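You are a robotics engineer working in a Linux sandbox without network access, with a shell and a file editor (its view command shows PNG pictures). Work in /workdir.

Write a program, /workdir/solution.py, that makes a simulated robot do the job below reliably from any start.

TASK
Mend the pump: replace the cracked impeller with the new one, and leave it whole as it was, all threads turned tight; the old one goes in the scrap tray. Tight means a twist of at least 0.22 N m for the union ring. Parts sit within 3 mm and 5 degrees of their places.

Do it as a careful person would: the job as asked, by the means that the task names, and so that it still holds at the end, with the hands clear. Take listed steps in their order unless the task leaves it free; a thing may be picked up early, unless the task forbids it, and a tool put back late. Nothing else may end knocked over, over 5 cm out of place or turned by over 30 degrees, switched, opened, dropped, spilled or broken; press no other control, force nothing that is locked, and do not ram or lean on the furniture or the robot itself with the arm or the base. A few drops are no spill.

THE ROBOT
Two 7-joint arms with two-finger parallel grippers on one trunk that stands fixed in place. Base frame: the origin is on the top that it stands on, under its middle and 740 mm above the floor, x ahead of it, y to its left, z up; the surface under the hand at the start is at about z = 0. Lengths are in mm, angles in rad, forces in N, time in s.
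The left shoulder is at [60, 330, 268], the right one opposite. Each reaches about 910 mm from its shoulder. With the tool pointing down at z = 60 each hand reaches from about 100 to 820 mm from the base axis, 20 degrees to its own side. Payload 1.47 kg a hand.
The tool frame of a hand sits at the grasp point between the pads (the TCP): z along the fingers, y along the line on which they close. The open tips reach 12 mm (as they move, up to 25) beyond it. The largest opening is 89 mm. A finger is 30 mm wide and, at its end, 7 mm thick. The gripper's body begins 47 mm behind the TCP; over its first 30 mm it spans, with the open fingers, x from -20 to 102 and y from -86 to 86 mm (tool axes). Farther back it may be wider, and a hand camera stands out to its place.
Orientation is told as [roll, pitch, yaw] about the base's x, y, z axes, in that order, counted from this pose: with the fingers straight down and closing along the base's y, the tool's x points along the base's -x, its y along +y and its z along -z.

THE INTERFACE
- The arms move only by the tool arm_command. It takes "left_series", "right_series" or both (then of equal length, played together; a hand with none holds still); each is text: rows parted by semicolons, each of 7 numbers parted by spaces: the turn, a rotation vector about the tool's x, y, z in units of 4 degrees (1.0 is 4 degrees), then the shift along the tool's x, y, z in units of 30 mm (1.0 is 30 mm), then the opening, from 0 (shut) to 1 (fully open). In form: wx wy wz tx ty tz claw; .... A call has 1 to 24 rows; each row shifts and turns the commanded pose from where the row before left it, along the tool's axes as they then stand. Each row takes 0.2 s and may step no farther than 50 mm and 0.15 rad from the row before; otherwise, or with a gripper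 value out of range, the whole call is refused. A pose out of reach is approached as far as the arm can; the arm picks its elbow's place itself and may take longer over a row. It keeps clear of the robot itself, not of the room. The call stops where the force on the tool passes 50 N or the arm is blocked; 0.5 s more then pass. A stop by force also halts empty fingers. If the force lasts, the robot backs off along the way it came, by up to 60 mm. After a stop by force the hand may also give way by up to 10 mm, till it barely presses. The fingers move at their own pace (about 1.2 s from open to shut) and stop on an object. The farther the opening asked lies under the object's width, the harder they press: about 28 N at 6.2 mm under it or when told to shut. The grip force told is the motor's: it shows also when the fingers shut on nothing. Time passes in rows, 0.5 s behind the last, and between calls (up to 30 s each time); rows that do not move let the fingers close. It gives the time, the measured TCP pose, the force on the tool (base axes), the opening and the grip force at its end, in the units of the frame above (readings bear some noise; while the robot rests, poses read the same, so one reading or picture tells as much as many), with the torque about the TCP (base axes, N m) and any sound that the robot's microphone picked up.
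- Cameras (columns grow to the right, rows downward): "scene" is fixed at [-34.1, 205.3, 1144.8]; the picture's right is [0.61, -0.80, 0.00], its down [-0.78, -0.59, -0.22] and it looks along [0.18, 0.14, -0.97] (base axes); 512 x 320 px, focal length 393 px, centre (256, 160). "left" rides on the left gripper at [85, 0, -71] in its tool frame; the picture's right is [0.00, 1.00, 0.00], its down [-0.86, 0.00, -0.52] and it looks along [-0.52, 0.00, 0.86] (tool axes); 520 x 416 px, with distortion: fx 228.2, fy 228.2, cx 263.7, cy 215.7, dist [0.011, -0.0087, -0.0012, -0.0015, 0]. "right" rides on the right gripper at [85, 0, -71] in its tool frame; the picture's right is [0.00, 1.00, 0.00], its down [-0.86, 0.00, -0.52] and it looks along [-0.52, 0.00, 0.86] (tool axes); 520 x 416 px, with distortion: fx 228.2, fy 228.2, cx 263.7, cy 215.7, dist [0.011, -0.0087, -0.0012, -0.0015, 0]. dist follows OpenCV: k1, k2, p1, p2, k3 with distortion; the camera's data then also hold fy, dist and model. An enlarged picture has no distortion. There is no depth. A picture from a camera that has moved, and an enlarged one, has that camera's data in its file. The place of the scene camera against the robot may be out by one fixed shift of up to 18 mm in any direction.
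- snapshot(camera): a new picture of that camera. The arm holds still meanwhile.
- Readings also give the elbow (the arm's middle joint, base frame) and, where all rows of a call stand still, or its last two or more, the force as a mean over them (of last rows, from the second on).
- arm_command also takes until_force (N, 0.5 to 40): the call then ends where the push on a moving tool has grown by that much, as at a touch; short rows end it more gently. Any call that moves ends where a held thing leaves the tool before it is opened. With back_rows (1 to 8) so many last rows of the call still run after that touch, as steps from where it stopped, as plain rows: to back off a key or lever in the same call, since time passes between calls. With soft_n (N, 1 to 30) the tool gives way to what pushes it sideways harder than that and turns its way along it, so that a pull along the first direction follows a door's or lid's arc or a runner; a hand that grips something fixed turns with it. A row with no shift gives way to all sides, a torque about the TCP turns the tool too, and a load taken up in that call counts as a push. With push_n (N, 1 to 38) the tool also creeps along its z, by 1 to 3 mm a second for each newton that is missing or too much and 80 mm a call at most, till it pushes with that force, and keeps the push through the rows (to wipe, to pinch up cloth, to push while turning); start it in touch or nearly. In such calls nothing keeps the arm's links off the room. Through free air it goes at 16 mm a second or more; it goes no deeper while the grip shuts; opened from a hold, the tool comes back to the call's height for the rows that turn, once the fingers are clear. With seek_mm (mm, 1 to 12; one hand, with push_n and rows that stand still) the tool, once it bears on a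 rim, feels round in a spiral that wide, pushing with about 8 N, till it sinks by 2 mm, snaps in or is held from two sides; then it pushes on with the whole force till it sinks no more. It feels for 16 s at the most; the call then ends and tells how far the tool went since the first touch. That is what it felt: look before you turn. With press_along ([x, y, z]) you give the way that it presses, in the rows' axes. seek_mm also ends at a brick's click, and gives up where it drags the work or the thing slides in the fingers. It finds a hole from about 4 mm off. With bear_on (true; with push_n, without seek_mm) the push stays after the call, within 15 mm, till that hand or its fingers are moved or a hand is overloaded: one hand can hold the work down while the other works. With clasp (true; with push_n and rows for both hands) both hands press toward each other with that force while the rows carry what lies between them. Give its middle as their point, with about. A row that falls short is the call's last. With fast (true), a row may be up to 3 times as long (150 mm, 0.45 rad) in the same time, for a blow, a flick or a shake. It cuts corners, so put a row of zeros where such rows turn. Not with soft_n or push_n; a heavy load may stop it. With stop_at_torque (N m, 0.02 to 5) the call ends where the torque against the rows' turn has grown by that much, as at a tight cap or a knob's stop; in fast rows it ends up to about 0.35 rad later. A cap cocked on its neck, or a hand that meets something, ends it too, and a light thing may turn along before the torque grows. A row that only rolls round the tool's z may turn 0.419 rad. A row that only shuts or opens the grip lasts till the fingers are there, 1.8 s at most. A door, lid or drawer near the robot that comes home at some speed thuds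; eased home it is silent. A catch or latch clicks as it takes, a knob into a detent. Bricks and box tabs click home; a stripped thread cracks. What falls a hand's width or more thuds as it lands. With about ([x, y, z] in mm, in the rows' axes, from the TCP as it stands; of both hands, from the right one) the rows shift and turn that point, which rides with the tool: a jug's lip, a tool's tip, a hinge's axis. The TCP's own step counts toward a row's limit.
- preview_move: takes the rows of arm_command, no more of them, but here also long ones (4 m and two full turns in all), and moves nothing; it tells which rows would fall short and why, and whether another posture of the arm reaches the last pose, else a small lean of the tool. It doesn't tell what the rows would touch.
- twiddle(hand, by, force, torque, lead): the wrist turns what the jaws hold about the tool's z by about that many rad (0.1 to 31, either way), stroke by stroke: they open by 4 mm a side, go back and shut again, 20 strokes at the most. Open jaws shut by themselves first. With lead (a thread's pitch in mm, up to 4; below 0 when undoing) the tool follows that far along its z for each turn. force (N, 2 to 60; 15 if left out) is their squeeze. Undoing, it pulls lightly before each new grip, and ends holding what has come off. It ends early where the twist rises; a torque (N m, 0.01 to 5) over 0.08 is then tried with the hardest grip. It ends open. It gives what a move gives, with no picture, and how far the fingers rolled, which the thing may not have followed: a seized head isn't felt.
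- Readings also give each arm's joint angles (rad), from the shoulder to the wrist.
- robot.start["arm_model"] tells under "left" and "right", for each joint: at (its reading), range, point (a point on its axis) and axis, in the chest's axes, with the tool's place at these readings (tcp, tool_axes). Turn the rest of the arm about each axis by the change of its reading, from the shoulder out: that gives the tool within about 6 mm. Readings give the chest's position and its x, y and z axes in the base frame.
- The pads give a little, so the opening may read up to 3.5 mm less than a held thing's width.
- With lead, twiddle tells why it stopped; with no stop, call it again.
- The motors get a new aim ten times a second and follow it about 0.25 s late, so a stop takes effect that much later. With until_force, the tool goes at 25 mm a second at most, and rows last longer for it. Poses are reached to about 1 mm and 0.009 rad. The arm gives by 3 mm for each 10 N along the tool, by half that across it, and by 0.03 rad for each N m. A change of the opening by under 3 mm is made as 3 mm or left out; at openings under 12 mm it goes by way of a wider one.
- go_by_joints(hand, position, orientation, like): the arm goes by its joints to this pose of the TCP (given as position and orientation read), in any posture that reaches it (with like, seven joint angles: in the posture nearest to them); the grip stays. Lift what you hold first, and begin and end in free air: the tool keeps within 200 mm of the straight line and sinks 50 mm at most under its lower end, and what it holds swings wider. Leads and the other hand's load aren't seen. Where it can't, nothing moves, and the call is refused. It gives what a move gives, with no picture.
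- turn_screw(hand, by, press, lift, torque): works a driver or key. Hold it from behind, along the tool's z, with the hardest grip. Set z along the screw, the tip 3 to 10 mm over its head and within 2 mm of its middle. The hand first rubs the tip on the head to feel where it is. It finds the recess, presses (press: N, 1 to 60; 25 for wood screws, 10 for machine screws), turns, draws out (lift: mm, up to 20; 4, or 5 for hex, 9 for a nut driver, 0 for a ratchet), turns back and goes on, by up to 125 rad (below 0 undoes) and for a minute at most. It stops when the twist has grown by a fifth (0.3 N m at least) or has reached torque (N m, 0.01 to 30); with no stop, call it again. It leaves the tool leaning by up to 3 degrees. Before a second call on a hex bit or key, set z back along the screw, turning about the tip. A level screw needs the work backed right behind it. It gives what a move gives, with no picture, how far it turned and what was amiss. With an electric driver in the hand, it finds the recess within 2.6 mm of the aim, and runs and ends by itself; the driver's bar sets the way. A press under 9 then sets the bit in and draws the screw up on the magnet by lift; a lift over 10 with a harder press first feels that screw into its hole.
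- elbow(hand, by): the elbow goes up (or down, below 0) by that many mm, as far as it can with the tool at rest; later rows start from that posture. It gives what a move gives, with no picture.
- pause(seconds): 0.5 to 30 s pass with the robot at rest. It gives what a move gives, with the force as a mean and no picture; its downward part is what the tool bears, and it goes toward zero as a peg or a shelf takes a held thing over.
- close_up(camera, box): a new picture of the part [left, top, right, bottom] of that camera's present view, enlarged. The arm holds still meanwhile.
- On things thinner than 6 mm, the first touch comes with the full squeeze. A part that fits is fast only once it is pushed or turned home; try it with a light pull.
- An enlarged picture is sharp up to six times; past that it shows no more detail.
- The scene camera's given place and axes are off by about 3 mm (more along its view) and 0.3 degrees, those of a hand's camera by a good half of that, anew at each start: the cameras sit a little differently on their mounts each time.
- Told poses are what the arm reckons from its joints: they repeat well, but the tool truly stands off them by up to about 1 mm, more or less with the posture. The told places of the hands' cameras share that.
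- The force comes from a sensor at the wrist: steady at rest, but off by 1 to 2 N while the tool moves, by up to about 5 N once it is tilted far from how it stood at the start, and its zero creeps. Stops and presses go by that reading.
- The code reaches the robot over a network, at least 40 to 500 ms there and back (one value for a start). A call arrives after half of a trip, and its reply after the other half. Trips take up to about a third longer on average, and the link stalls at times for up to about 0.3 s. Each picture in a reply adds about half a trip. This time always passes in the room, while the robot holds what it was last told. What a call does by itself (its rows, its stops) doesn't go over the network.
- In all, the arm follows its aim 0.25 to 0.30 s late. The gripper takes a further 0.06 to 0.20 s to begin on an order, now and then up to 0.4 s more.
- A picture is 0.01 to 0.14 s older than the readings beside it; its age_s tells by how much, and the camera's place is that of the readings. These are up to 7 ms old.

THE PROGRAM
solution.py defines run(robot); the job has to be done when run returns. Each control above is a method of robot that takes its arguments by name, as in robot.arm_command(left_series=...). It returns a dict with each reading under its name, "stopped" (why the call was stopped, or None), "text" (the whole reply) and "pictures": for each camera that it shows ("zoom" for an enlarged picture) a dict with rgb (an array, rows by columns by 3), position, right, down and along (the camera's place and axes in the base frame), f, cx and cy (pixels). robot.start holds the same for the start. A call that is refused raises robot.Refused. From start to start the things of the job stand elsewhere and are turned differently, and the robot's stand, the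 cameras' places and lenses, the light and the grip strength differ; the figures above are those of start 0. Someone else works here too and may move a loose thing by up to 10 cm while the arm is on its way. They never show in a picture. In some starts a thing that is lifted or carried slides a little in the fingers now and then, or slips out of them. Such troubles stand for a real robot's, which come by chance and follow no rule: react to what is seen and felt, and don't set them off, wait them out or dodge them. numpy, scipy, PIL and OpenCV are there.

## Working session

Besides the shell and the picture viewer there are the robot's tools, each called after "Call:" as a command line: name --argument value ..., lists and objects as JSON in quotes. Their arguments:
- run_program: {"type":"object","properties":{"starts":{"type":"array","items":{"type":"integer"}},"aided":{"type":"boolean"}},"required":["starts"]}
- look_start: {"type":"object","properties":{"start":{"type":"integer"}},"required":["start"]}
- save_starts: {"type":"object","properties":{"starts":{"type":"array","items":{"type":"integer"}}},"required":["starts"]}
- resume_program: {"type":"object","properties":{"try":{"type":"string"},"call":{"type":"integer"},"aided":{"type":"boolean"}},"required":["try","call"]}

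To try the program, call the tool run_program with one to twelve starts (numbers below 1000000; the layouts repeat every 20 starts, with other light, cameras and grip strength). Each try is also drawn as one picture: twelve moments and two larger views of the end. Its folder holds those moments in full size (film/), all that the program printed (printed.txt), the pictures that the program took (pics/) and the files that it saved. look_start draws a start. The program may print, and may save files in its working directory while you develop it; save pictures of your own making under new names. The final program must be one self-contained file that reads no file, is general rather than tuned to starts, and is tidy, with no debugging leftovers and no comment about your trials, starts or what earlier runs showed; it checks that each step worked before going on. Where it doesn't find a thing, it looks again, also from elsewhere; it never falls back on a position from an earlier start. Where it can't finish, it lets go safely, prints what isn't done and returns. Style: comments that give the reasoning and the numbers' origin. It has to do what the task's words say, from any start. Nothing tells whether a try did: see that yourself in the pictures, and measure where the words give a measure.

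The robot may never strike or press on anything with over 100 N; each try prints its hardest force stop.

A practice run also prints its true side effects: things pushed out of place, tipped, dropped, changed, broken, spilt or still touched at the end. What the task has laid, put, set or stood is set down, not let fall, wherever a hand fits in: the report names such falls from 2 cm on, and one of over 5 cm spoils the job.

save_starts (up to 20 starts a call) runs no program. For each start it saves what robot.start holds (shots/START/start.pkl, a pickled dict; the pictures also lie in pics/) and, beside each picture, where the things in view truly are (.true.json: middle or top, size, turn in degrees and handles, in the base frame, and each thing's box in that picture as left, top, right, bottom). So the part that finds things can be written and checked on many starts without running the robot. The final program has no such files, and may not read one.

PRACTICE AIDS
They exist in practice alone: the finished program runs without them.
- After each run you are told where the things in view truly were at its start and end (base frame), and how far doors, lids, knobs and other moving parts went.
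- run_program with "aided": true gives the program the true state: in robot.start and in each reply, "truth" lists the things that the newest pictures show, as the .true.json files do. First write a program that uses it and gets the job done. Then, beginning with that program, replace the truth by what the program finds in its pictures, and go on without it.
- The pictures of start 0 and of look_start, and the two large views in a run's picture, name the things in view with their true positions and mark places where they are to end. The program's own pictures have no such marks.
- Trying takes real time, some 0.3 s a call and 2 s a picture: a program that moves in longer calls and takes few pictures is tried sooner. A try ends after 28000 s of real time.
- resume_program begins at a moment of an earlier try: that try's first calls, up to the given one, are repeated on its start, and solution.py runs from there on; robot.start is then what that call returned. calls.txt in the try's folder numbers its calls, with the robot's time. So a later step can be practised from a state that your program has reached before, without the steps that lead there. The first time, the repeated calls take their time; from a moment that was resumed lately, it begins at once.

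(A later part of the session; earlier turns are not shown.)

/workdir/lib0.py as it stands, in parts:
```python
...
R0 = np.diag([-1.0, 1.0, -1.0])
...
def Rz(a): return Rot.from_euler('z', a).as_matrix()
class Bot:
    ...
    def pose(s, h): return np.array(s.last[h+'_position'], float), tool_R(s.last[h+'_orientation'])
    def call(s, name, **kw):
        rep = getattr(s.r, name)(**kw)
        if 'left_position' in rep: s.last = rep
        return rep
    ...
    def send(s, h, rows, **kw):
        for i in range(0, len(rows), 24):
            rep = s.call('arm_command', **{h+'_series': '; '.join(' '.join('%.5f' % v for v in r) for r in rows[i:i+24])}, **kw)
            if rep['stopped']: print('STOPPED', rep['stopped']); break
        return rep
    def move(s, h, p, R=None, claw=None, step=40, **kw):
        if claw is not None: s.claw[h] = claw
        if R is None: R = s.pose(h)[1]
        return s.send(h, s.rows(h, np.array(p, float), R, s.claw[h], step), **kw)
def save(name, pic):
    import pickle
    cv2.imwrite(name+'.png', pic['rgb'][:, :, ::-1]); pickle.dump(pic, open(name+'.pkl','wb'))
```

```bash
cd /workdir; ls -R runs/002_start0; head -40 runs/002_start0/printed.txt; cat runs/002_start0/calls.txt
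```

```text
runs/002_start0:
calls.txt
film
film.png
pics
printed.txt
solution.py

runs/002_start0/film:
00_0s.png
01_0s.png
02_0s.png
03_6s.png
04_6s.png
05_6s.png
06_6s.png
07_6s.png
08_6s.png
09_7s.png
10_7s.png
11_7s.png

runs/002_start0/pics:
000_left.json
000_left.png
000_right.json
000_right.png
000_scene.json
000_scene.png
001_zoom.json
001_zoom.png
003_zoom.json
003_zoom.png
004_zoom.json
004_zoom.png
005_zoom.json
005_zoom.png
006_zoom.json
006_zoom.png
007_zoom.json
007_zoom.png
008_zoom.json
008_zoom.png
012_zoom.json
012_zoom.png
1.79 times; it has an f, cx and cy of its own dict_keys(['stopped', 'text', '1.79 times; it has an f, cx and cy of its own', 'truth', 'pictures'])
{'position': array([300.1,  70.8, 436.4]), 'right': array([-1.3e-03,  1.0e+00,  1.0e-04]), 'down': array([0.8559, 0.001 , 0.5171]), 'along': array([ 5.171e-01,  7.000e-04, -8.559e-01]), 'f': 409.6, 'cx': 310.5, 'cy': 101.7, 'age_s': 0.041} (417, 520, 3)
time: 1.6
left_position: [351.7, 464.7, 441.4]
left_orientation: [0.0, 0.0, 0.0]
left_wrist_force: [-0.1, -0.1, 0.1]
left_wrist_torque: [0.01, 0.0, 0.0]
left_grip_width: 88.8
left_gripper_force: 0.1
left_joint angles: [-0.988, -0.494, 0.363, 1.847, 0.171, 1.759, 2.508]
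left_elbow: [23.0, 240.2, 549.0]
right_position: [350.3, 119.7, 400.0]
right_orientation: [-0.002, -0.002, 0.0]
right_wrist_force: [0.1, -0.4, 0.2]
right_wrist_torque: [0.06, 0.01, 0.0]
right_grip_width: 88.8
right_gripper_force: 0.1
right_joint angles: [0.906, 0.26, 0.117, 1.218, -0.031, 1.665, -2.124]
right_elbow: [133.0, -227.0, 538.0]
right joints allow a turn about the tool's z of: [5.236, -0.873]
chest position: [-0.1, -0.3, 268.2]
chest axes: [[1.0, 0.0, 0.0], [0.0, 1.0, 0.0], [0.0, 0.0, 1.0]]
dict_keys([])
{'stopped': None, 'text': 'right hand would fall short: row 1, 2 (row 1: the arm is stretched; short by 10.0 mm and 0.0 rad; no clear posture reaches the last pose from here)', 'right hand would fall short': 'row 1, 2 (row 1: the arm is stretched; short by 10.0 mm and 0.0 rad; no clear posture reaches the last pose from here)', 'truth': [{'name': 'new impeller', 'centre': [235.0, 33.0, 24.0], 'size': [32.0, 32.0, 48.0], 'yaw': -63.0, 'tilt': 0, 'foot_top_z': [0.0, 48.0]}, {'name': 'pump cover', 'centre': [340.0, 150.0, 133.0], 'size': [47.0, 47.0, 54.0], 'yaw': -90.0, 'tilt': 0, 'foot_top_z': [106.0, 160.0]}, {'name': 'union ring', 'centre': [340.0, 150.0, 111.0], 'size': [58.0, 58.0, 18.0], 'yaw': -90.0, 'tilt': 0, 'foot_top_z': [102.0, 120.0]}, {'name': 'scrap', 'top': [55.0, 610.0, 4.0], 'size': [124.0, 84.0], 'yaw': -91.0}, {'name': 'leaflet', 'centre': [601.0, 59.0, 133.0], 'size': [420.0, 193.0, 265.0], 'yaw': -108.0, 'tilt': 0, 'foot_top_z': [0.0, 265.0]}], 'pictures': {}}
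time: 6.2
left_position: [351.7, 464.7, 441.4]
left_orientation: [0.0, 0.0, 0.0]
left_wrist_force: [-0.1, -0.1, 0.0]
left_wrist_torque: [0.02, -0.02, 0.0]
left_grip_width: 88.8
left_gripper_force: 0.1
left_joint angles: [-0.988, -0.494, 0.363, 1.847, 0.173, 1.759, 2.508]
left_elbow: [23.0, 240.2, 549.0]
right_position: [339.3, 150.4, 260.8]
right_orientation: [0.0, 0.0, 0.0]
right_wrist_force: [0.4, -0.3, 0.8]
right_wrist_torque: [0.04, 0.06, 0.0]
right_grip_width: 88.8
right_gripper_force: 0.1
right_joint angles: [0.913, 0.276, 0.154, 1.6, -0.044, 1.269, -2.068]
1 0.2 s close_up
2 1.6 s arm_command
3 1.9 s close_up
4 2.3 s close_up
5 2.8 s close_up
6 3.2 s close_up
7 3.7 s close_up
8 4.1 s close_up
9 4.6 s preview_move
10 6.2 s arm_command
11 6.5 s close_up
```

```bash
cd /workdir; cat > mont.py <<'E'
import sys, cv2, numpy as np
# mont.py out cols [rot] files...
out, cols = sys.argv[1], int(sys.argv[2]); fs = sys.argv[3:]
rot = False; sc=1
while fs[0].startswith('-'):
    if fs[0]=='-r': rot=True
    else: sc=float(fs[0][2:])
    fs=fs[1:]
ims=[cv2.imread(f) for f in fs]
if rot: ims=[i[::-1,::-1].copy() for i in ims]
if sc!=1: ims=[cv2.resize(i,None,fx=sc,fy=sc,interpolation=cv2.INTER_AREA if sc<1 else cv2.INTER_CUBIC) for i in ims]
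H=max(i.shape[0] for i in ims); W=max(i.shape[1] for i in ims)
rows=(len(ims)+cols-1)//cols
M=np.zeros((rows*H,cols*W,3),np.uint8)
for k,(i,f) in enumerate(zip(ims,fs)):
    cv2.putText(i,'/'.join(f.split('/')[-3::2])[-24:-4],(3,14),0,0.45,(0,255,255),1)
    M[k//cols*H:k//cols*H+i.shape[0],k%cols*W:k%cols*W+i.shape[1]]=i
cv2.imwrite(out,M)
E
P=runs/002_start0/pics; python3 mont.py pics/a.png 3 -r $P/003_zoom.png $P/004_zoom.png $P/005_zoom.png $P/006_zoom.png $P/001_zoom.png $P/012_zoom.png
```

```text
(no output)
```

View /workdir/pics/a.png

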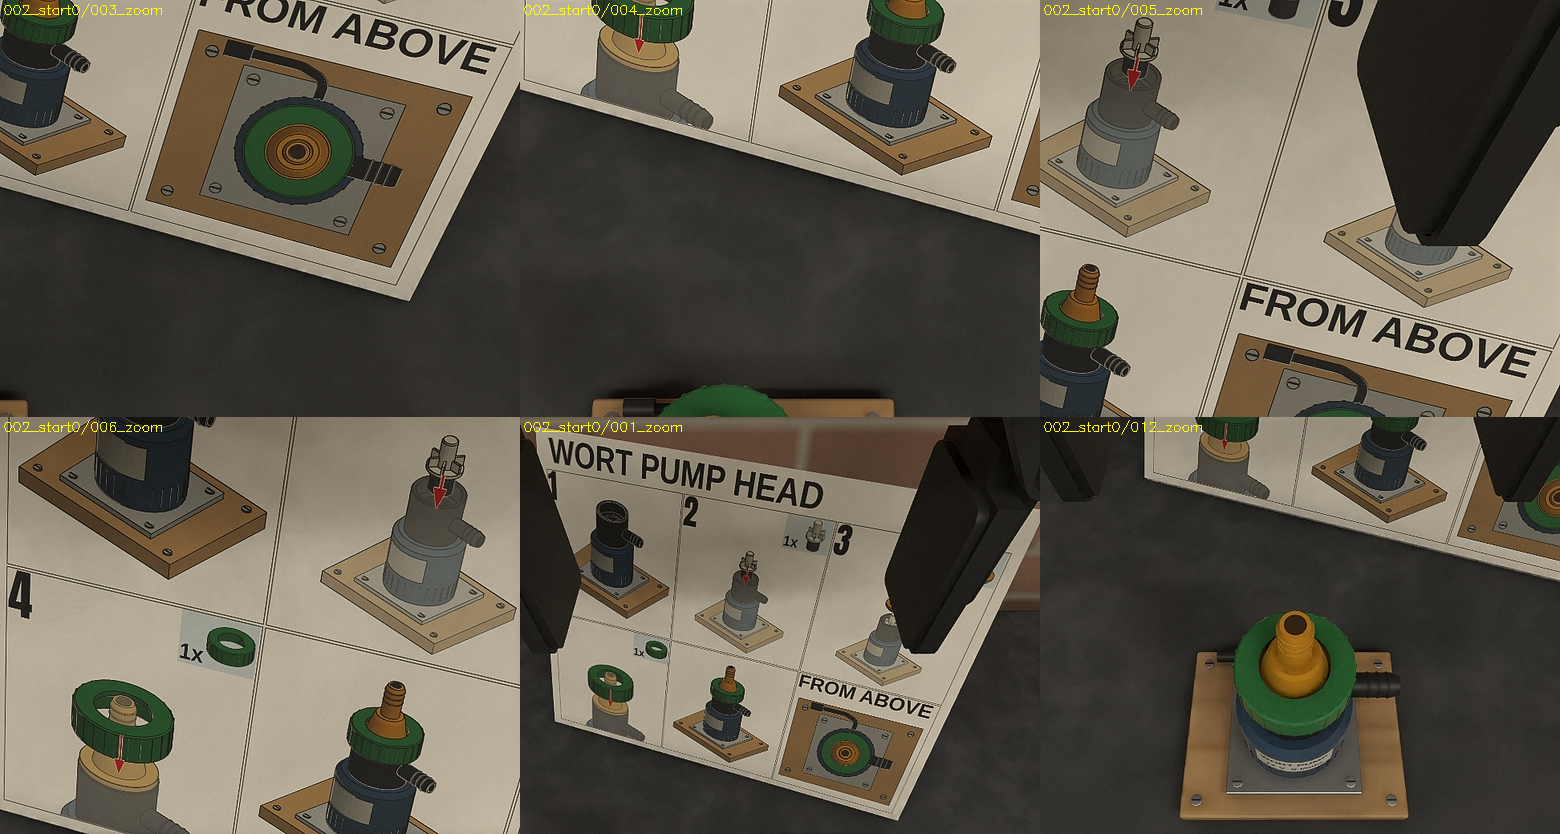

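```bash
cd /workdir; cat >> lib0.py <<'E'
def st(b, h, tag=''):
    l = b.last
    print(tag, 't', l['time'], 'p', l[h+'_position'], 'o', l[h+'_orientation'], 'F', l[h+'_wrist_force'], 'T', l[h+'_wrist_torque'], 'w', l[h+'_grip_width'], l[h+'_gripper_force'], 'q7', l[h+'_joint angles'][6], 'stop', l['stopped'])
    extra = [x for x in l['text'].split('\n') if not x.startswith(('left_', 'right_', 'chest', 'time', 'left joints', 'right joints'))]
    if extra: print('    ', extra)
def tr(rep):
    for t in rep.get('truth', []):
        if t['name'] not in ('leaflet','scrap', 'scrap tray'): print('      ', t['name'], t.get('centre'), t['size'], 'yaw', t['yaw'], 'tilt', t.get('tilt'))
def proj(pic, P):
    d = np.array(P, float) - pic['position']
    return np.array([pic['cx'] + pic['f']*(d@pic['right'])/(d@pic['along']), pic['cy'] + pic['f']*(d@pic['down'])/(d@pic['along'])])
def zoom(b, h, P, half, name=None):
    p, R = b.pose(h)
    pic = dict(position=p+R@np.array([85,0,-71.]), right=R@np.array([0,1.,0]), down=R@np.array([-.856,0,-.517]), along=R@np.array([-.517,0,.856]), f=228.2, cx=260, cy=208)
    u = proj(pic, P); r = half*228/np.linalg.norm(np.array(P)-pic['position'])
    r = max(r, 35)
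    box = [int(max(0,u[0]-r*1.25)), int(max(0,u[1]-r)), int(min(520,u[0]+r*1.25)), int(min(416,u[1]+r))]
    rep = b.call('close_up', camera=h, box=box)
    if name: save(name, rep['pictures']['zoom'])
    return rep
E
cat lib0.py > solution.py; cat >> solution.py <<'E'
def run(robot):
    b = Bot(robot); h='left'
    b.move('right', [330, -300, 350], R0)
    # side views: pitch the tool so that the camera looks level
    P=np.array([340,150,0.])
    Rs = Rz(-np.pi/2) @ Rot.from_euler('y', -np.radians(50)).as_matrix() @ R0
    b.move(h, [340, 330, 200], Rz(-np.pi/2)@R0); st(b,h)
    b.move(h, [340, 260, 60], Rs); st(b,h)
    zoom(b,h,[340,150,120],50,'side_pump'); save('side_full', b.call('snapshot',camera=h)['pictures'][h])
    b.move(h, [340, 300, 100], Rs); st(b,h)
    b.move(h, [340, 300, 260], Rz(-np.pi/2)@R0); st(b,h)
    b.move(h, [340, 150, 260], R0); st(b,h)
    b.move(h, [340, 150, 180], R0); st(b,h)
    zoom(b,h,[340,150,120],50,'top_pump')
    b.move(h, [340, 150, 126], R0, claw=0.8); st(b,h)
    save('ring_open', b.call('snapshot',camera=h)['pictures'][h])
    b.send(h, [[0,0,0,0,0,0,0.5]]); b.claw[h]=0.5; st(b,h,'grip')
    save('ring_grip', b.call('snapshot',camera=h)['pictures'][h])
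    for i in range(3):
        r = b.call('twiddle', hand=h, by=-6.28, force=30, lead=-2.0, torque=1.0); st(b,h,'twiddle')
        r = b.call('snapshot',camera=h); tr(r)
E
```

```text
(no output)
```

Call:
run_program --starts '[0]' --aided true

```text
start 0: the program ran to its end; ended at 140 s after 20 calls; force stops 0; side effects: hb union is still touched; picture: runs/003_start0/film.png
truly, at the start (base frame, mm): new impeller middle [235.0, 33.0, 24.0], turned -63.0 degrees; pump cover middle [340.0, 150.0, 133.0], turned -90.0 degrees; union ring middle [340.0, 150.0, 111.0], turned -90.0 degrees; scrap top [55.0, 610.0, 4.0], turned -91.0 degrees; leaflet middle [601.0, 59.0, 133.0], turned -108.0 degrees
truly, at the end (base frame, mm): new impeller middle [235.0, 33.0, 24.0], turned -63.0 degrees; pump cover middle [340.0, 150.0, 133.0], turned -90.0 degrees; union ring middle [340.0, 150.0, 123.0], turned -91.0 degrees; leaflet middle [601.0, 59.0, 133.0], turned -108.0 degrees
 t 6.1 p [339.5, 329.9, 199.9] o [-0.001, -0.002, -1.576] F [-0.1, 0.0, 0.7] T [0.0, 0.0, 0.0] w 88.8 0.1 q7 1.339 stop None
 t 8.3 p [341.1, 260.3, 59.6] o [0.0, -0.871, -1.567] F [0.6, 0.7, 0.0] T [-0.09, 0.08, -0.05] w 88.8 0.0 q7 0.431 stop None
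 t 10.5 p [339.2, 300.2, 100.7] o [0.002, -0.867, -1.567] F [0.1, 0.4, 0.3] T [-0.02, 0.01, 0.03] w 88.8 0.0 q7 0.531 stop None
 t 12.7 p [339.9, 300.9, 260.6] o [0.0, -0.005, -1.572] F [0.3, 0.5, 0.1] T [-0.08, 0.04, -0.01] w 88.8 0.0 q7 1.412 stop None
 t 15.9 p [340.4, 149.6, 259.1] o [0.003, -0.002, 0.002] F [-0.3, 0.2, 0.7] T [-0.03, -0.03, 0.0] w 88.8 0.0 q7 3.009 stop None
 t 17.2 p [339.2, 150.6, 179.9] o [-0.002, 0.005, 0.0] F [-0.2, 0.3, 0.3] T [-0.04, -0.03, 0.0] w 88.8 0.0 q7 2.936 stop None
 t 18.9 p [340.0, 149.0, 126.0] o [-0.004, -0.004, -0.002] F [0.2, 0.4, 0.4] T [-0.05, 0.04, -0.01] w 70.8 0.1 q7 2.911 stop None
grip t 20.8 p [340.0, 150.0, 126.9] o [-0.002, -0.005, 0.0] F [0.5, 3.0, 1.6] T [0.11, 0.06, -0.06] w 58.0 27.4 q7 2.911 stop None
twiddle t 66.6 p [340.2, 150.1, 128.9] o [-0.002, 0.004, 3.135] F [0.0, 0.0, 0.4] T [0.0, 0.01, 0.0] w 72.0 0.1 q7 0.307 stop None
     ['fingers rolled: -6.283', 'strokes: 4']
       new impeller [235.0, 33.0, 24.0] [32.0, 32.0, 48.0] yaw -63.0 tilt 0
       pump cover [340.0, 150.0, 133.0] [47.0, 47.0, 54.0] yaw -90.0 tilt 0
       union ring [340.0, 150.0, 114.0] [58.0, 58.0, 18.0] yaw -90.0 tilt 0
twiddle t 104.3 p [340.1, 150.0, 131.3] o [-0.002, 0.007, 3.129] F [0.1, 0.0, 0.2] T [0.0, 0.02, 0.0] w 72.0 0.0 q7 0.367 stop None
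     ['fingers rolled: -6.283', 'strokes: 4']
       new impeller [235.0, 33.0, 24.0] [32.0, 32.0, 48.0] yaw -63.0 tilt 0
       pump cover [340.0, 150.0, 133.0] [47.0, 47.0, 54.0] yaw -90.0 tilt 0
       union ring [340.0, 150.0, 116.0] [58.0, 58.0, 18.0] yaw -91.0 tilt 0
twiddle t 139.8 p [339.9, 149.9, 138.5] o [-0.007, 0.01, 3.133] F [0.1, -0.5, 0.3] T [0.08, 0.01, 0.0] w 58.0 27.2 q7 0.407 stop it has come off its thread and is still held
     ['fingers rolled: -6.283', 'strokes: 4', 'stopped: it has come off its thread and is still held']
       new impeller [235.0, 33.0, 24.0] [32.0, 32.0, 48.0] yaw -63.0 tilt 0
       pump cover [340.0, 150.0, 133.0] [47.0, 47.0, 54.0] yaw -90.0 tilt 0
       union ring [340.0, 150.0, 123.0] [58.0, 58.0, 18.0] yaw -91.0 tilt 0
```

```bash
cd /workdir; R=runs/003_start0; ls $R; python3 mont.py pics/a.png 3 -r $R/side_pump.png $R/side_full.png $R/top_pump.png $R/ring_open.png $R/ring_grip.png $(ls $R/pics/*left.png | tail -1)
```

```text
calls.txt
film
film.png
pics
printed.txt
ring_grip.pkl
ring_grip.png
ring_open.pkl
ring_open.png
side_full.pkl
side_full.png
side_pump.pkl
side_pump.png
solution.py
top_pump.pkl
top_pump.png
```

View /workdir/pics/a.png

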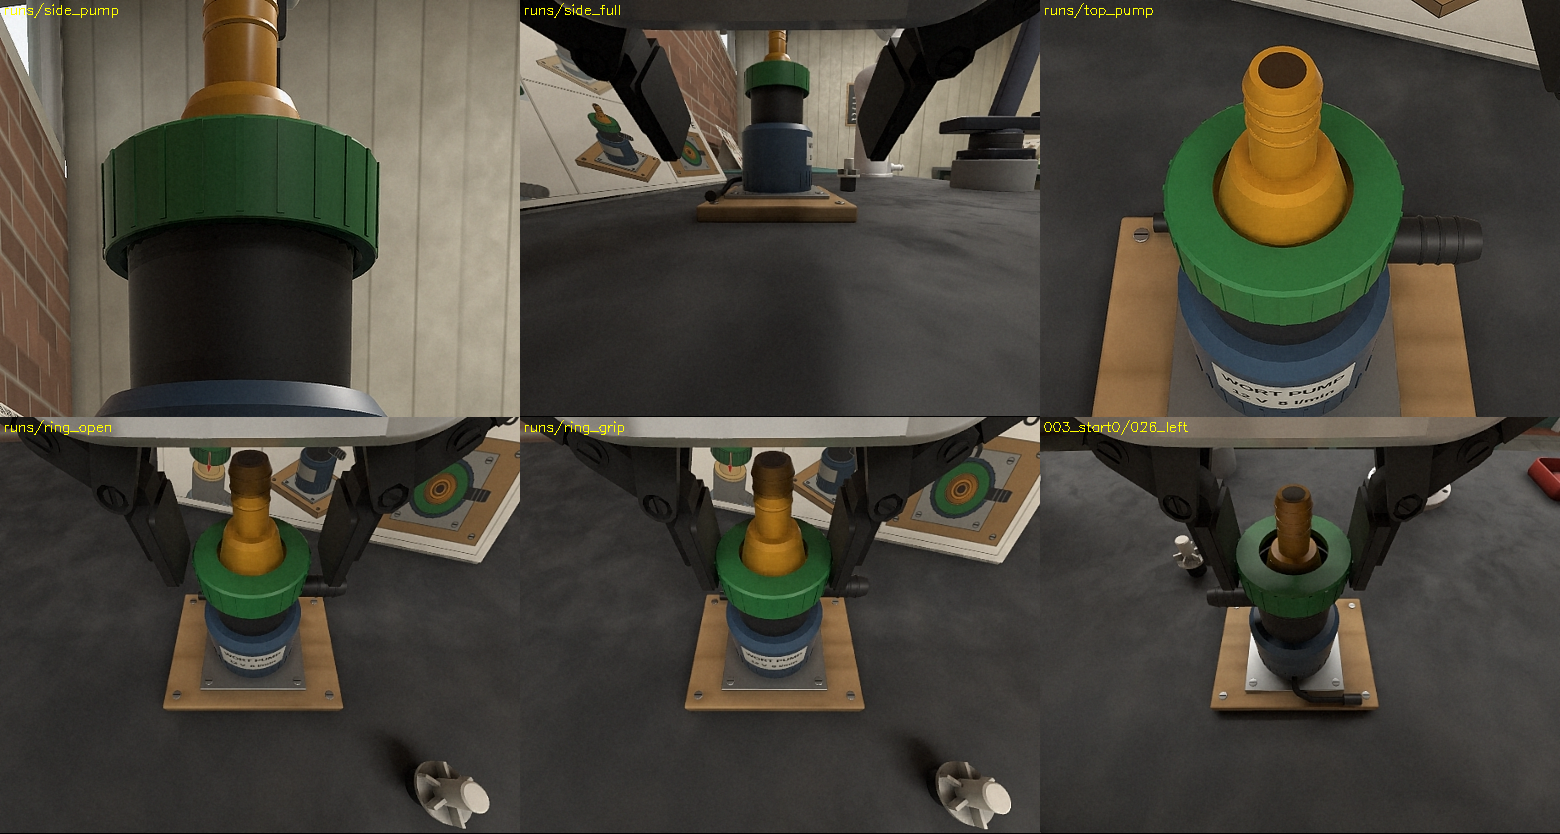

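View /workdir/runs/003_start0/film.png

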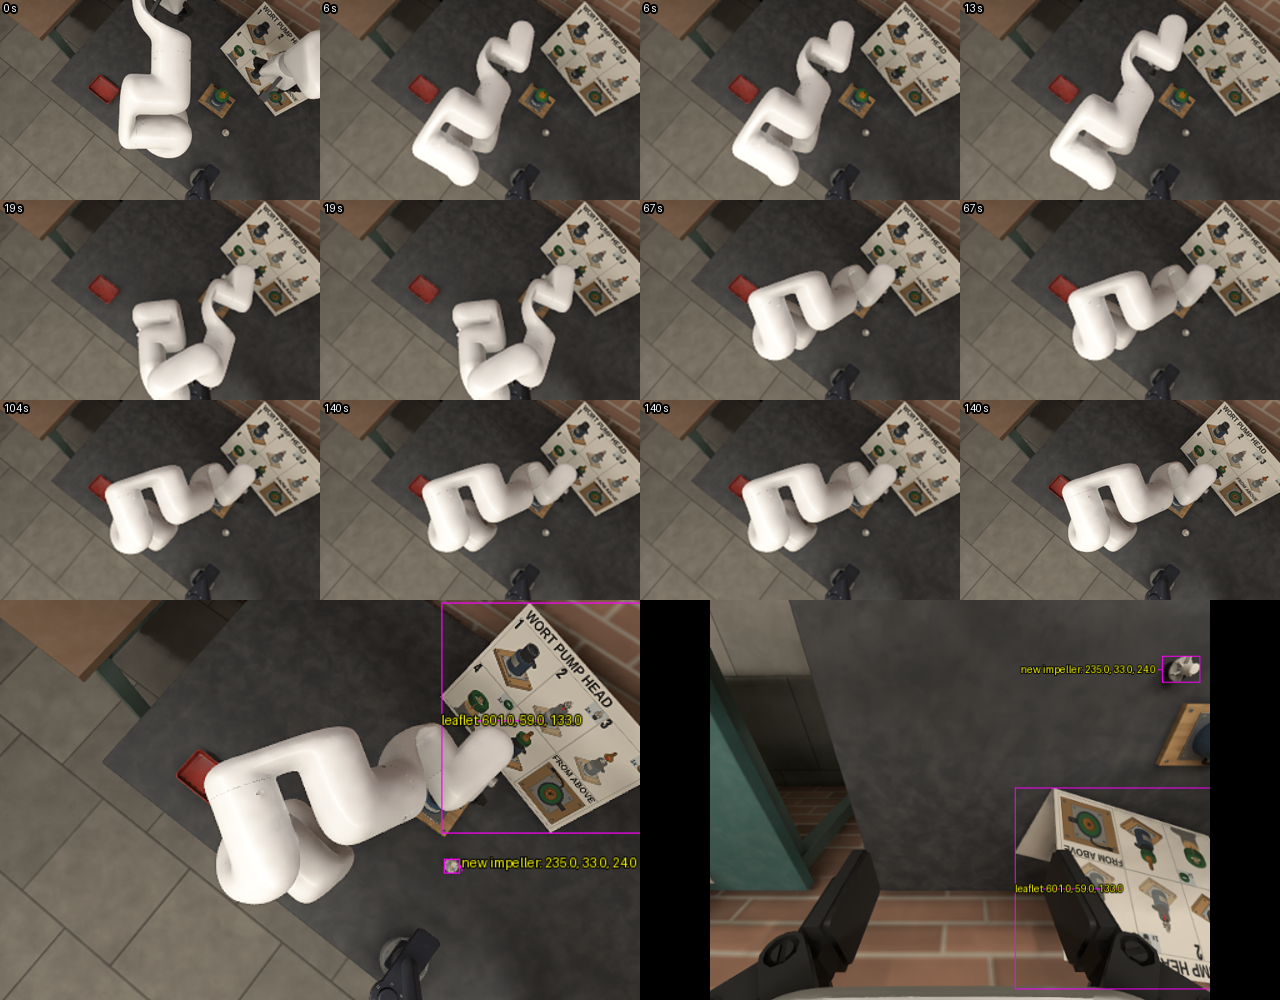

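```bash
cd /workdir; cat lib0.py > solution.py; cat >> solution.py <<'E'
def snap(b,h,name=None):
    r = b.call('snapshot',camera=h); tr(r)
    if name: save(name, r['pictures'][h])
def grip(b,h,c):
    b.claw[h]=c; b.send(h, [[0,0,0,0,0,0,c]]); st(b,h,'grip')
def run(robot):
    b = Bot(robot); h='left'; b.claw[h]=0.5
    R=Rz(np.pi)@R0
    b.move(h,[340,150,200],R); st(b,h); snap(b,h,'a0')
    R=Rz(-np.pi/2)@R0
    b.move(h,[300,330,200],R); st(b,h)
    b.move(h,[300,330,45],R); st(b,h); snap(b,h)
    b.move(h,[300,330,15],R,until_force=4,step=5); st(b,h); snap(b,h)
    grip(b,h,0.85); snap(b,h)
    b.move(h,[300,330,200],R); st(b,h)
    b.move(h,[340,150,200],R); st(b,h)
    zoom(b,h,[340,150,120],45,'a1')
    Rs = Rz(-np.pi/2) @ Rot.from_euler('y', -np.radians(50)).as_matrix() @ R0
    b.move(h, [340, 260, 200], Rz(-np.pi/2)@R0)
    b.move(h, [340, 250, 150], Rs); st(b,h)
    zoom(b,h,[340,150,128],45,'a2')
    b.move(h, [340, 260, 220], Rz(-np.pi/2)@R0)
    b.move(h,[340,150,200],R,claw=0.45); st(b,h)
    b.move(h,[340,150,156],R); st(b,h)
    grip(b,h,0.0); snap(b,h,'a3')
    for i in range(4):
        b.move(h,[340,150,158+3*i],R,step=1); st(b,h); 
    snap(b,h)
    b.move(h,[340,150,220],R); st(b,h); snap(b,h,'a4')
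    b.move(h,[420,330,220],R); st(b,h)
    b.move(h,[420,330,70],R); st(b,h); snap(b,h)
    b.move(h,[420,330,35],R,until_force=4,step=5); st(b,h); snap(b,h)
    grip(b,h,0.5); snap(b,h)
    b.move(h,[420,330,200],R,claw=1); st(b,h)
    zoom(b,h,[420,330,25],45,'a5')
    b.move(h,[340,150,200],R); st(b,h)
    b.move(h,[340,120,160],R); st(b,h)
    zoom(b,h,[340,150,105],35,'a6')
    b.move(h, [340, 260, 200], Rz(-np.pi/2)@R0)
    b.move(h, [340, 250, 150], Rs); st(b,h)
    zoom(b,h,[340,150,112],35,'a7')
    b.move(h, [340, 260, 220], Rz(-np.pi/2)@R0)
    b.move(h,[340,150,200],R); st(b,h); snap(b,h)
E
```

```text
(no output)
```

Call:
resume_program --try "003_start0" --call 20 --aided true

```text
start 0: the program ran to its end; ended at 204 s after 45 calls; force stops 0; side effects: none; picture: runs/004_start0/film.png
truly, at the start (base frame, mm): new impeller middle [235.0, 33.0, 24.0], turned -63.0 degrees; pump cover middle [340.0, 150.0, 133.0], turned -90.0 degrees; union ring middle [340.0, 150.0, 111.0], turned -90.0 degrees; scrap top [55.0, 610.0, 4.0], turned -91.0 degrees; leaflet middle [601.0, 59.0, 133.0], turned -108.0 degrees
truly, at the end (base frame, mm): new impeller middle [235.0, 33.0, 24.0], turned -63.0 degrees; pump cover middle [421.0, 330.0, 27.0], turned -89.0 degrees; union ring middle [300.0, 330.0, 9.0], turned 0.0 degrees; cracked impeller middle [340.0, 150.0, 102.0], turned -90.0 degrees; scrap top [55.0, 610.0, 4.0], turned -91.0 degrees; leaflet middle [601.0, 59.0, 133.0], turned -108.0 degrees
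1 stop None
 t 182.3 p [420.7, 329.9, 69.6] o [0.004, 0.002, -1.573] F [0.3, 0.0, 0.2] T [0.0, 0.05, 0.0] w 22.1 28.3 q7 1.529 stop None
       new impeller [235.0, 33.0, 24.0] [32.0, 32.0, 48.0] yaw -63.0 tilt 0
       pump cover [421.0, 330.0, 47.0] [47.0, 47.0, 54.0] yaw -90.0 tilt 0
       union ring [300.0, 330.0, 9.0] [58.0, 58.0, 18.0] yaw 0.0 tilt 0
STOPPED stopped in row 6 (left hand): the force on the tool changed by as much as was asked; the commanded pose now lies on the row's line, as far along as the tool got
 t 184.8 p [420.2, 330.1, 50.2] o [0.0, 0.0, -1.567] F [-0.6, 0.0, 1.5] T [0.03, -0.03, 0.01] w 21.6 27.9 q7 1.576 stop stopped in row 6 (left hand): the force on the tool changed by as much as was asked; the commanded pose now lies on the row's line, as far along as the tool got
     ["stopped in row 6 (left hand): the force on the tool changed by as much as was asked; the commanded pose now lies on the row's line, as far along as the tool got"]
       new impeller [235.0, 33.0, 24.0] [32.0, 32.0, 48.0] yaw -63.0 tilt 0
       pump cover [421.0, 330.0, 27.0] [47.0, 47.0, 54.0] yaw -89.0 tilt 0
       union ring [300.0, 330.0, 9.0] [58.0, 58.0, 18.0] yaw 0.0 tilt 0
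grip t 186.7 p [420.2, 330.1, 50.2] o [0.002, 0.0, -1.567] F [-0.4, -0.1, 0.5] T [0.03, -0.06, 0.0] w 44.4 0.1 q7 1.576 stop None
       new impeller [235.0, 33.0, 24.0] [32.0, 32.0, 48.0] yaw -63.0 tilt 0
       pump cover [421.0, 330.0, 27.0] [47.0, 47.0, 54.0] yaw -89.0 tilt 0
       union ring [300.0, 330.0, 9.0] [58.0, 58.0, 18.0] yaw 0.0 tilt 0
 t 188.8 p [420.3, 330.1, 199.7] o [0.0, -0.004, -1.567] F [-0.1, -0.1, 0.1] T [0.03, -0.02, 0.0] w 88.8 0.0 q7 1.424 stop None
 t 191.1 p [339.2, 150.0, 199.4] o [0.002, 0.003, -1.574] F [-0.4, -0.6, 0.0] T [0.1, -0.04, 0.0] w 88.8 0.0 q7 1.799 stop None
 t 192.6 p [339.8, 119.6, 160.6] o [-0.007, -0.004, -1.574] F [0.2, -0.8, 0.1] T [0.12, 0.03, 0.0] w 88.8 0.0 q7 1.869 stop None
 t 197.8 p [340.2, 249.9, 150.2] o [0.0, -0.873, -1.569] F [-0.2, 0.1, -0.1] T [-0.03, 0.01, 0.04] w 88.8 0.0 q7 0.738 stop None
 t 203.4 p [340.8, 151.2, 200.9] o [0.0, 0.0, -1.571] F [-0.2, -0.4, 0.2] T [0.07, -0.02, 0.0] w 88.8 0.1 q7 1.799 stop None
       new impeller [235.0, 33.0, 24.0] [32.0, 32.0, 48.0] yaw -63.0 tilt 0
       pump cover [421.0, 330.0, 27.0] [47.0, 47.0, 54.0] yaw -89.0 tilt 0
       union ring [300.0, 330.0, 9.0] [58.0, 58.0, 18.0] yaw 0.0 tilt 0
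       cracked impeller [340.0, 150.0, 102.0] [32.0, 32.0, 48.0] yaw -90.0 tilt 0
```

```bash
cd /workdir; R=runs/004_start0; grep -v -e 'new imp' -e '^STOPPED' -e '\["stopped' $R/printed.txt | cut -c1-170 | head -42; python3 mont.py pics/a.png 3 -r $R/a?.png
```

```text
 t 141.5 p [340.0, 149.7, 200.7] o [-0.002, 0.002, -3.142] F [-0.5, 0.0, -0.3] T [0.0, -0.08, 0.01] w 58.0 27.3 q7 0.394 stop None
       pump cover [340.0, 150.0, 133.0] [47.0, 47.0, 54.0] yaw -90.0 tilt 0
       union ring [340.0, 150.0, 186.0] [58.0, 58.0, 18.0] yaw -90.0 tilt 1
 t 145.2 p [299.6, 330.2, 199.2] o [-0.004, 0.0, -1.569] F [0.2, -0.1, 0.2] T [0.03, 0.03, 0.0] w 58.0 27.3 q7 1.332 stop None
 t 146.9 p [300.3, 329.4, 44.7] o [0.005, 0.0, -1.569] F [0.5, -0.3, 0.1] T [0.06, 0.05, -0.01] w 58.0 27.2 q7 1.326 stop None
       pump cover [340.0, 150.0, 133.0] [47.0, 47.0, 54.0] yaw -90.0 tilt 0
       union ring [301.0, 329.0, 30.0] [58.0, 58.0, 18.0] yaw 0.0 tilt 1
 t 149.4 p [300.2, 329.9, 24.4] o [0.003, 0.0, -1.569] F [0.8, -0.1, 1.1] T [0.05, 0.1, 0.0] w 58.0 27.5 q7 1.332 stop stopped in row 6 (left hand): the force on the tool
       pump cover [340.0, 150.0, 133.0] [47.0, 47.0, 54.0] yaw -90.0 tilt 0
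       union ring [300.0, 330.0, 9.0] [58.0, 58.0, 18.0] yaw 0.0 tilt 0
grip t 151.5 p [299.8, 329.7, 24.3] o [0.0, -0.003, -1.571] F [0.1, 0.3, -0.1] T [-0.04, 0.02, 0.0] w 75.2 0.0 q7 1.328 stop None
       pump cover [340.0, 150.0, 133.0] [47.0, 47.0, 54.0] yaw -90.0 tilt 0
       union ring [300.0, 330.0, 9.0] [58.0, 58.0, 18.0] yaw 0.0 tilt 0
 t 153.8 p [300.4, 330.2, 199.9] o [0.0, 0.0, -1.571] F [0.5, -0.3, 0.4] T [0.05, 0.07, 0.0] w 75.2 0.0 q7 1.332 stop None
 t 156.4 p [339.9, 151.3, 199.5] o [-0.002, 0.0, -1.571] F [-0.3, 0.2, -0.2] T [-0.01, -0.03, 0.01] w 75.2 0.0 q7 1.763 stop None
 t 162.1 p [339.5, 250.3, 150.3] o [0.004, -0.874, -1.576] F [0.4, 0.6, 0.1] T [-0.05, 0.06, -0.02] w 75.2 0.1 q7 0.726 stop None
 t 166.4 p [339.9, 149.1, 199.5] o [0.0, 0.0, -1.574] F [0.4, 0.1, 0.4] T [-0.01, 0.08, 0.0] w 40.0 0.0 q7 1.77 stop None
 t 167.6 p [340.0, 150.0, 156.0] o [0.0, -0.002, -1.574] F [0.1, -0.1, 0.5] T [0.02, 0.03, 0.0] w 40.0 0.1 q7 1.773 stop None
grip t 169.2 p [339.3, 150.7, 155.9] o [0.0, -0.002, -1.574] F [0.0, -0.4, 0.8] T [0.07, 0.01, 0.0] w 22.1 28.2 q7 1.772 stop None
       pump cover [340.0, 150.0, 133.0] [47.0, 47.0, 54.0] yaw -90.0 tilt 0
       union ring [300.0, 330.0, 9.0] [58.0, 58.0, 18.0] yaw 0.0 tilt 0
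 t 171.1 p [340.0, 150.1, 157.9] o [0.002, -0.002, -1.574] F [0.0, -0.2, -0.3] T [0.05, 0.01, 0.0] w 22.1 28.3 q7 1.773 stop None
 t 172.7 p [340.2, 149.4, 160.9] o [-0.003, 0.005, -1.566] F [0.1, 0.1, 0.3] T [0.0, 0.02, 0.0] w 22.1 27.9 q7 1.787 stop None
 t 174.5 p [340.1, 150.8, 164.7] o [0.002, -0.001, -1.574] F [0.0, 0.2, -0.1] T [-0.01, 0.01, 0.0] w 22.1 28.0 q7 1.77 stop None
 t 175.9 p [339.7, 149.7, 167.0] o [0.002, -0.002, -1.566] F [0.0, 0.4, 0.1] T [-0.05, 0.0, -0.01] w 22.1 27.7 q7 1.78 stop None
       pump cover [340.0, 149.0, 144.0] [47.0, 47.0, 54.0] yaw -89.0 tilt 0
       union ring [300.0, 330.0, 9.0] [58.0, 58.0, 18.0] yaw 0.0 tilt 0
       cracked impeller [340.0, 150.0, 102.0] [32.0, 32.0, 48.0] yaw -90.0 tilt 0
 t 177.6 p [339.9, 150.8, 220.0] o [-0.001, -0.002, -1.572] F [-0.2, 0.1, -0.1] T [-0.01, -0.03, -0.01] w 22.1 28.1 q7 1.77 stop None
       pump cover [341.0, 149.0, 197.0] [47.0, 47.0, 54.0] yaw -90.0 tilt 0
       union ring [300.0, 330.0, 9.0] [58.0, 58.0, 18.0] yaw 0.0 tilt 0
       cracked impeller [340.0, 150.0, 102.0] [32.0, 32.0, 48.0] yaw -90.0 tilt 0
 t 179.9 p [420.8, 329.7, 220.3] o [-0.004, 0.004, -1.573] F [0.2, 0.2, -0.1] T [-0.03, 0.04, -0.01] w 22.1 28.2 q7 1.421 stop None
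 t 182.3 p [420.7, 329.9, 69.6] o [0.004, 0.002, -1.573] F [0.3, 0.0, 0.2] T [0.0, 0.05, 0.0] w 22.1 28.3 q7 1.529 stop None
       pump cover [421.0, 330.0, 47.0] [47.0, 47.0, 54.0] yaw -90.0 tilt 0
       union ring [300.0, 330.0, 9.0] [58.0, 58.0, 18.0] yaw 0.0 tilt 0
 t 184.8 p [420.2, 330.1, 50.2] o [0.0, 0.0, -1.567] F [-0.6, 0.0, 1.5] T [0.03, -0.03, 0.01] w 21.6 27.9 q7 1.576 stop stopped in row 6 (left hand): the force on the too
       pump cover [421.0, 330.0, 27.0] [47.0, 47.0, 54.0] yaw -89.0 tilt 0
       union ring [300.0, 330.0, 9.0] [58.0, 58.0, 18.0] yaw 0.0 tilt 0
grip t 186.7 p [420.2, 330.1, 50.2] o [0.002, 0.0, -1.567] F [-0.4, -0.1, 0.5] T [0.03, -0.06, 0.0] w 44.4 0.1 q7 1.576 stop None
       pump cover [421.0, 330.0, 27.0] [47.0, 47.0, 54.0] yaw -89.0 tilt 0
       union ring [300.0, 330.0, 9.0] [58.0, 58.0, 18.0] yaw 0.0 tilt 0
```

View /workdir/pics/a.png

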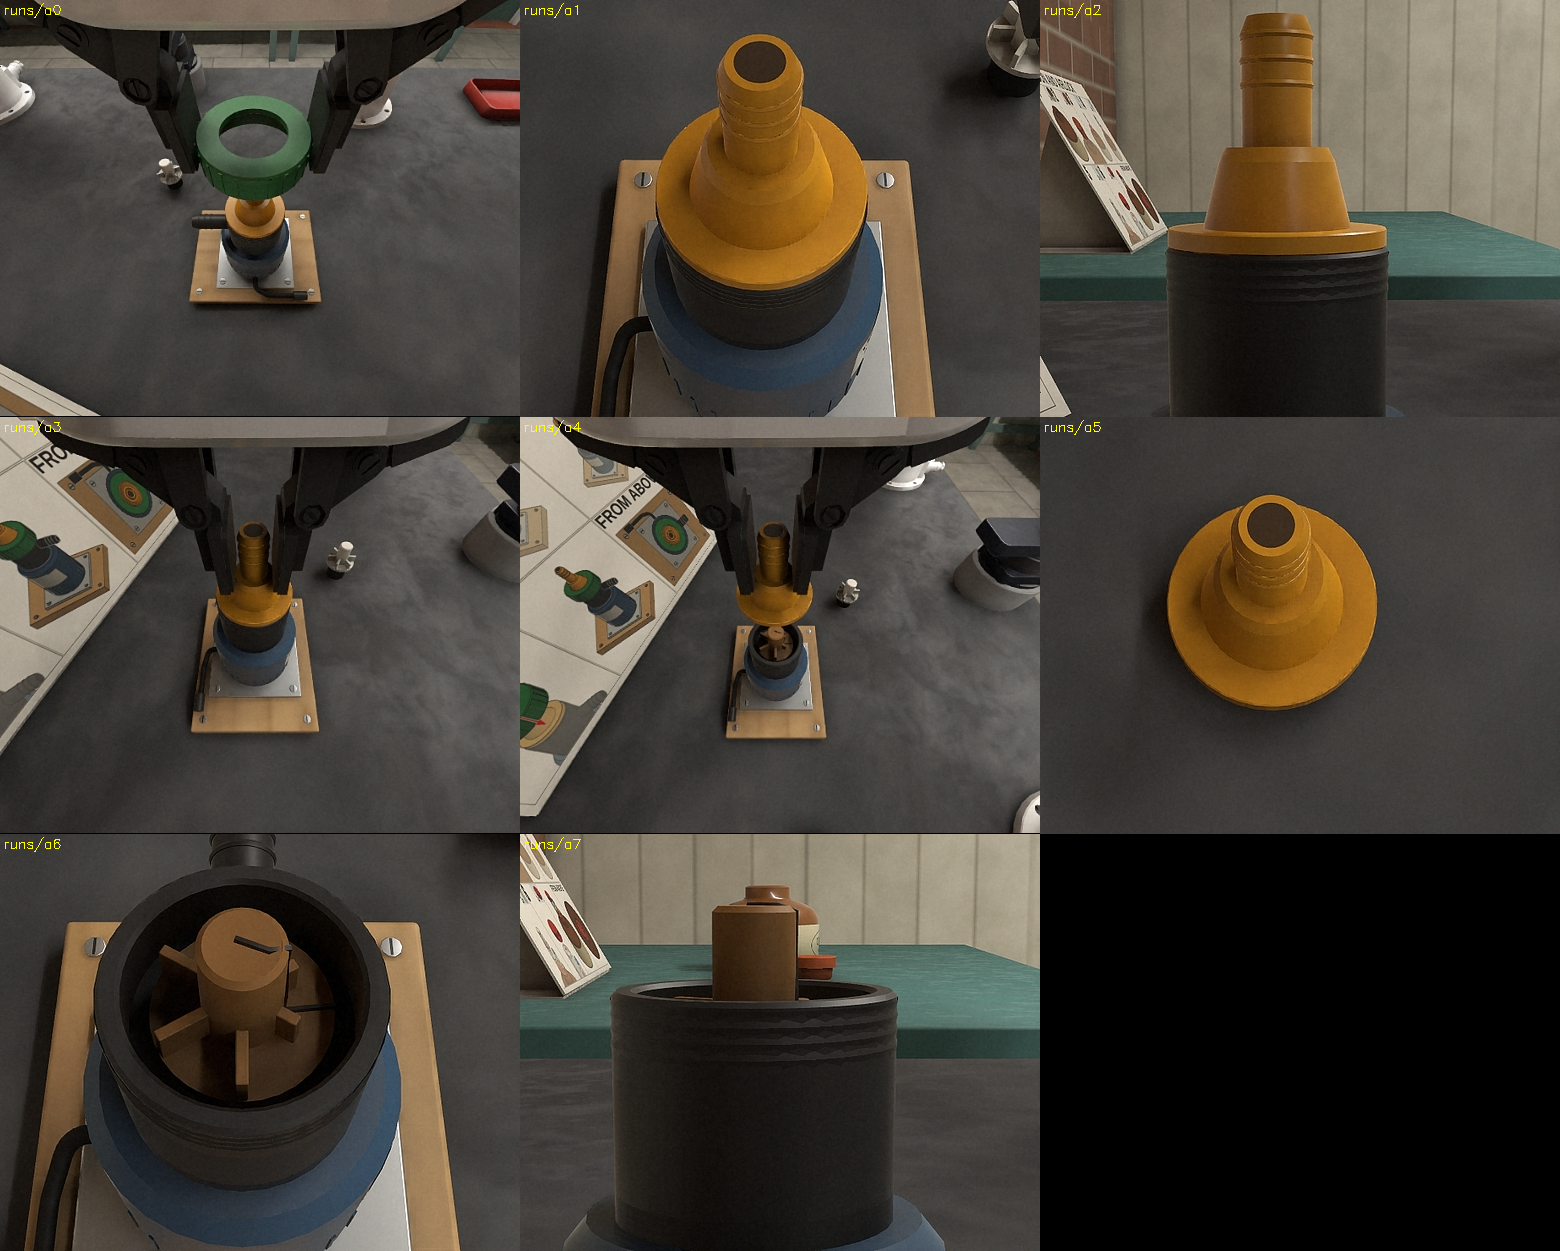

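```bash
cd /workdir; cat >> lib0.py <<'E'
def snap(b,h,name=None):
    r = b.call('snapshot',camera=h); tr(r)
    if name: save(name, r['pictures'][h])
def grip(b,h,c):
    b.claw[h]=c; b.send(h, [[0,0,0,0,0,0,c]]); st(b,h,'grip')
def st(b, h, tag=''):
    l = b.last
    print(tag, 't', l['time'], 'p', l[h+'_position'], 'o', l[h+'_orientation'], 'F', l[h+'_wrist_force'], 'T', l[h+'_wrist_torque'], 'w', l[h+'_grip_width'], l[h+'_gripper_force'], 'q7', l[h+'_joint angles'][6])
    extra = [x[:150] for x in l['text'].split('\n') if not x.startswith(('left_', 'right_', 'chest', 'time', 'left joints', 'right joints'))]
    if extra: print('    ', extra)
def tr(rep):
    print('      ', [(t['name'][:3], t.get('centre'), t['yaw'], t.get('tilt')) for t in rep.get('truth', []) if t['name'] not in ('leaflet','scrap', 'scrap tray')])
E
sed -i "s/print('STOPPED', rep\['stopped'\]); break/break/" lib0.py
cat lib0.py > solution.py; cat >> solution.py <<'E'
def run(robot):
    b = Bot(robot); h='left'
    R=Rz(-np.pi/2)@R0
    b.move(h,[340,150,160],R,claw=0.35); st(b,h)
    b.move(h,[340,150,137],R,step=10); st(b,h)
    grip(b,h,0.0); snap(b,h,'a0')
    for z in (138,139,141,144,148,153,160,170):
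        b.move(h,[340,150,z],R,step=2); st(b,h); 
    b.move(h,[340,150,220],R); st(b,h); snap(b,h,'a1')
    zoom(b,h,[340,150,190],35,'a2')
    b.move(h,[380,420,220],R); st(b,h)
    b.move(h,[380,420,75],R); st(b,h); snap(b,h)
    b.move(h,[380,420,45],R,until_force=4,step=5); st(b,h); snap(b,h)
    grip(b,h,0.4); snap(b,h)
    b.move(h,[380,420,200],R,claw=1); st(b,h)
    b.move(h,[340,150,200],R); st(b,h)
    b.move(h,[340,70,160],R); st(b,h)
    zoom(b,h,[340,150,105],35,'a3')
    b.move(h,[340,150,200],R); st(b,h)
    zoom(b,h,[340,150,105],35,'a4')
    Rs = Rz(-np.pi/2) @ Rot.from_euler('y', -np.radians(50)).as_matrix() @ R0
    b.move(h, [235, 140, 200], R)
    b.move(h, [225, 120, 70], Rs); st(b,h)
    zoom(b,h,[235,33,24],32,'a5')
    b.move(h, [235, 120, 200], R)
    b.move(h, [235, 33, 120], R); st(b,h)
    zoom(b,h,[235,33,24],32,'a6'); snap(b,h,'a7')
    b.move(h,[235,33,59],R,claw=0.35,step=15); st(b,h)
    grip(b,h,0.0); snap(b,h,'a8')
    b.move(h,[235,33,200],R); st(b,h); snap(b,h)
    b.move(h,[340,150,200],R); st(b,h)
    b.move(h,[340,150,175],R); st(b,h); snap(b,h)
E
```

```text
(no output)
```

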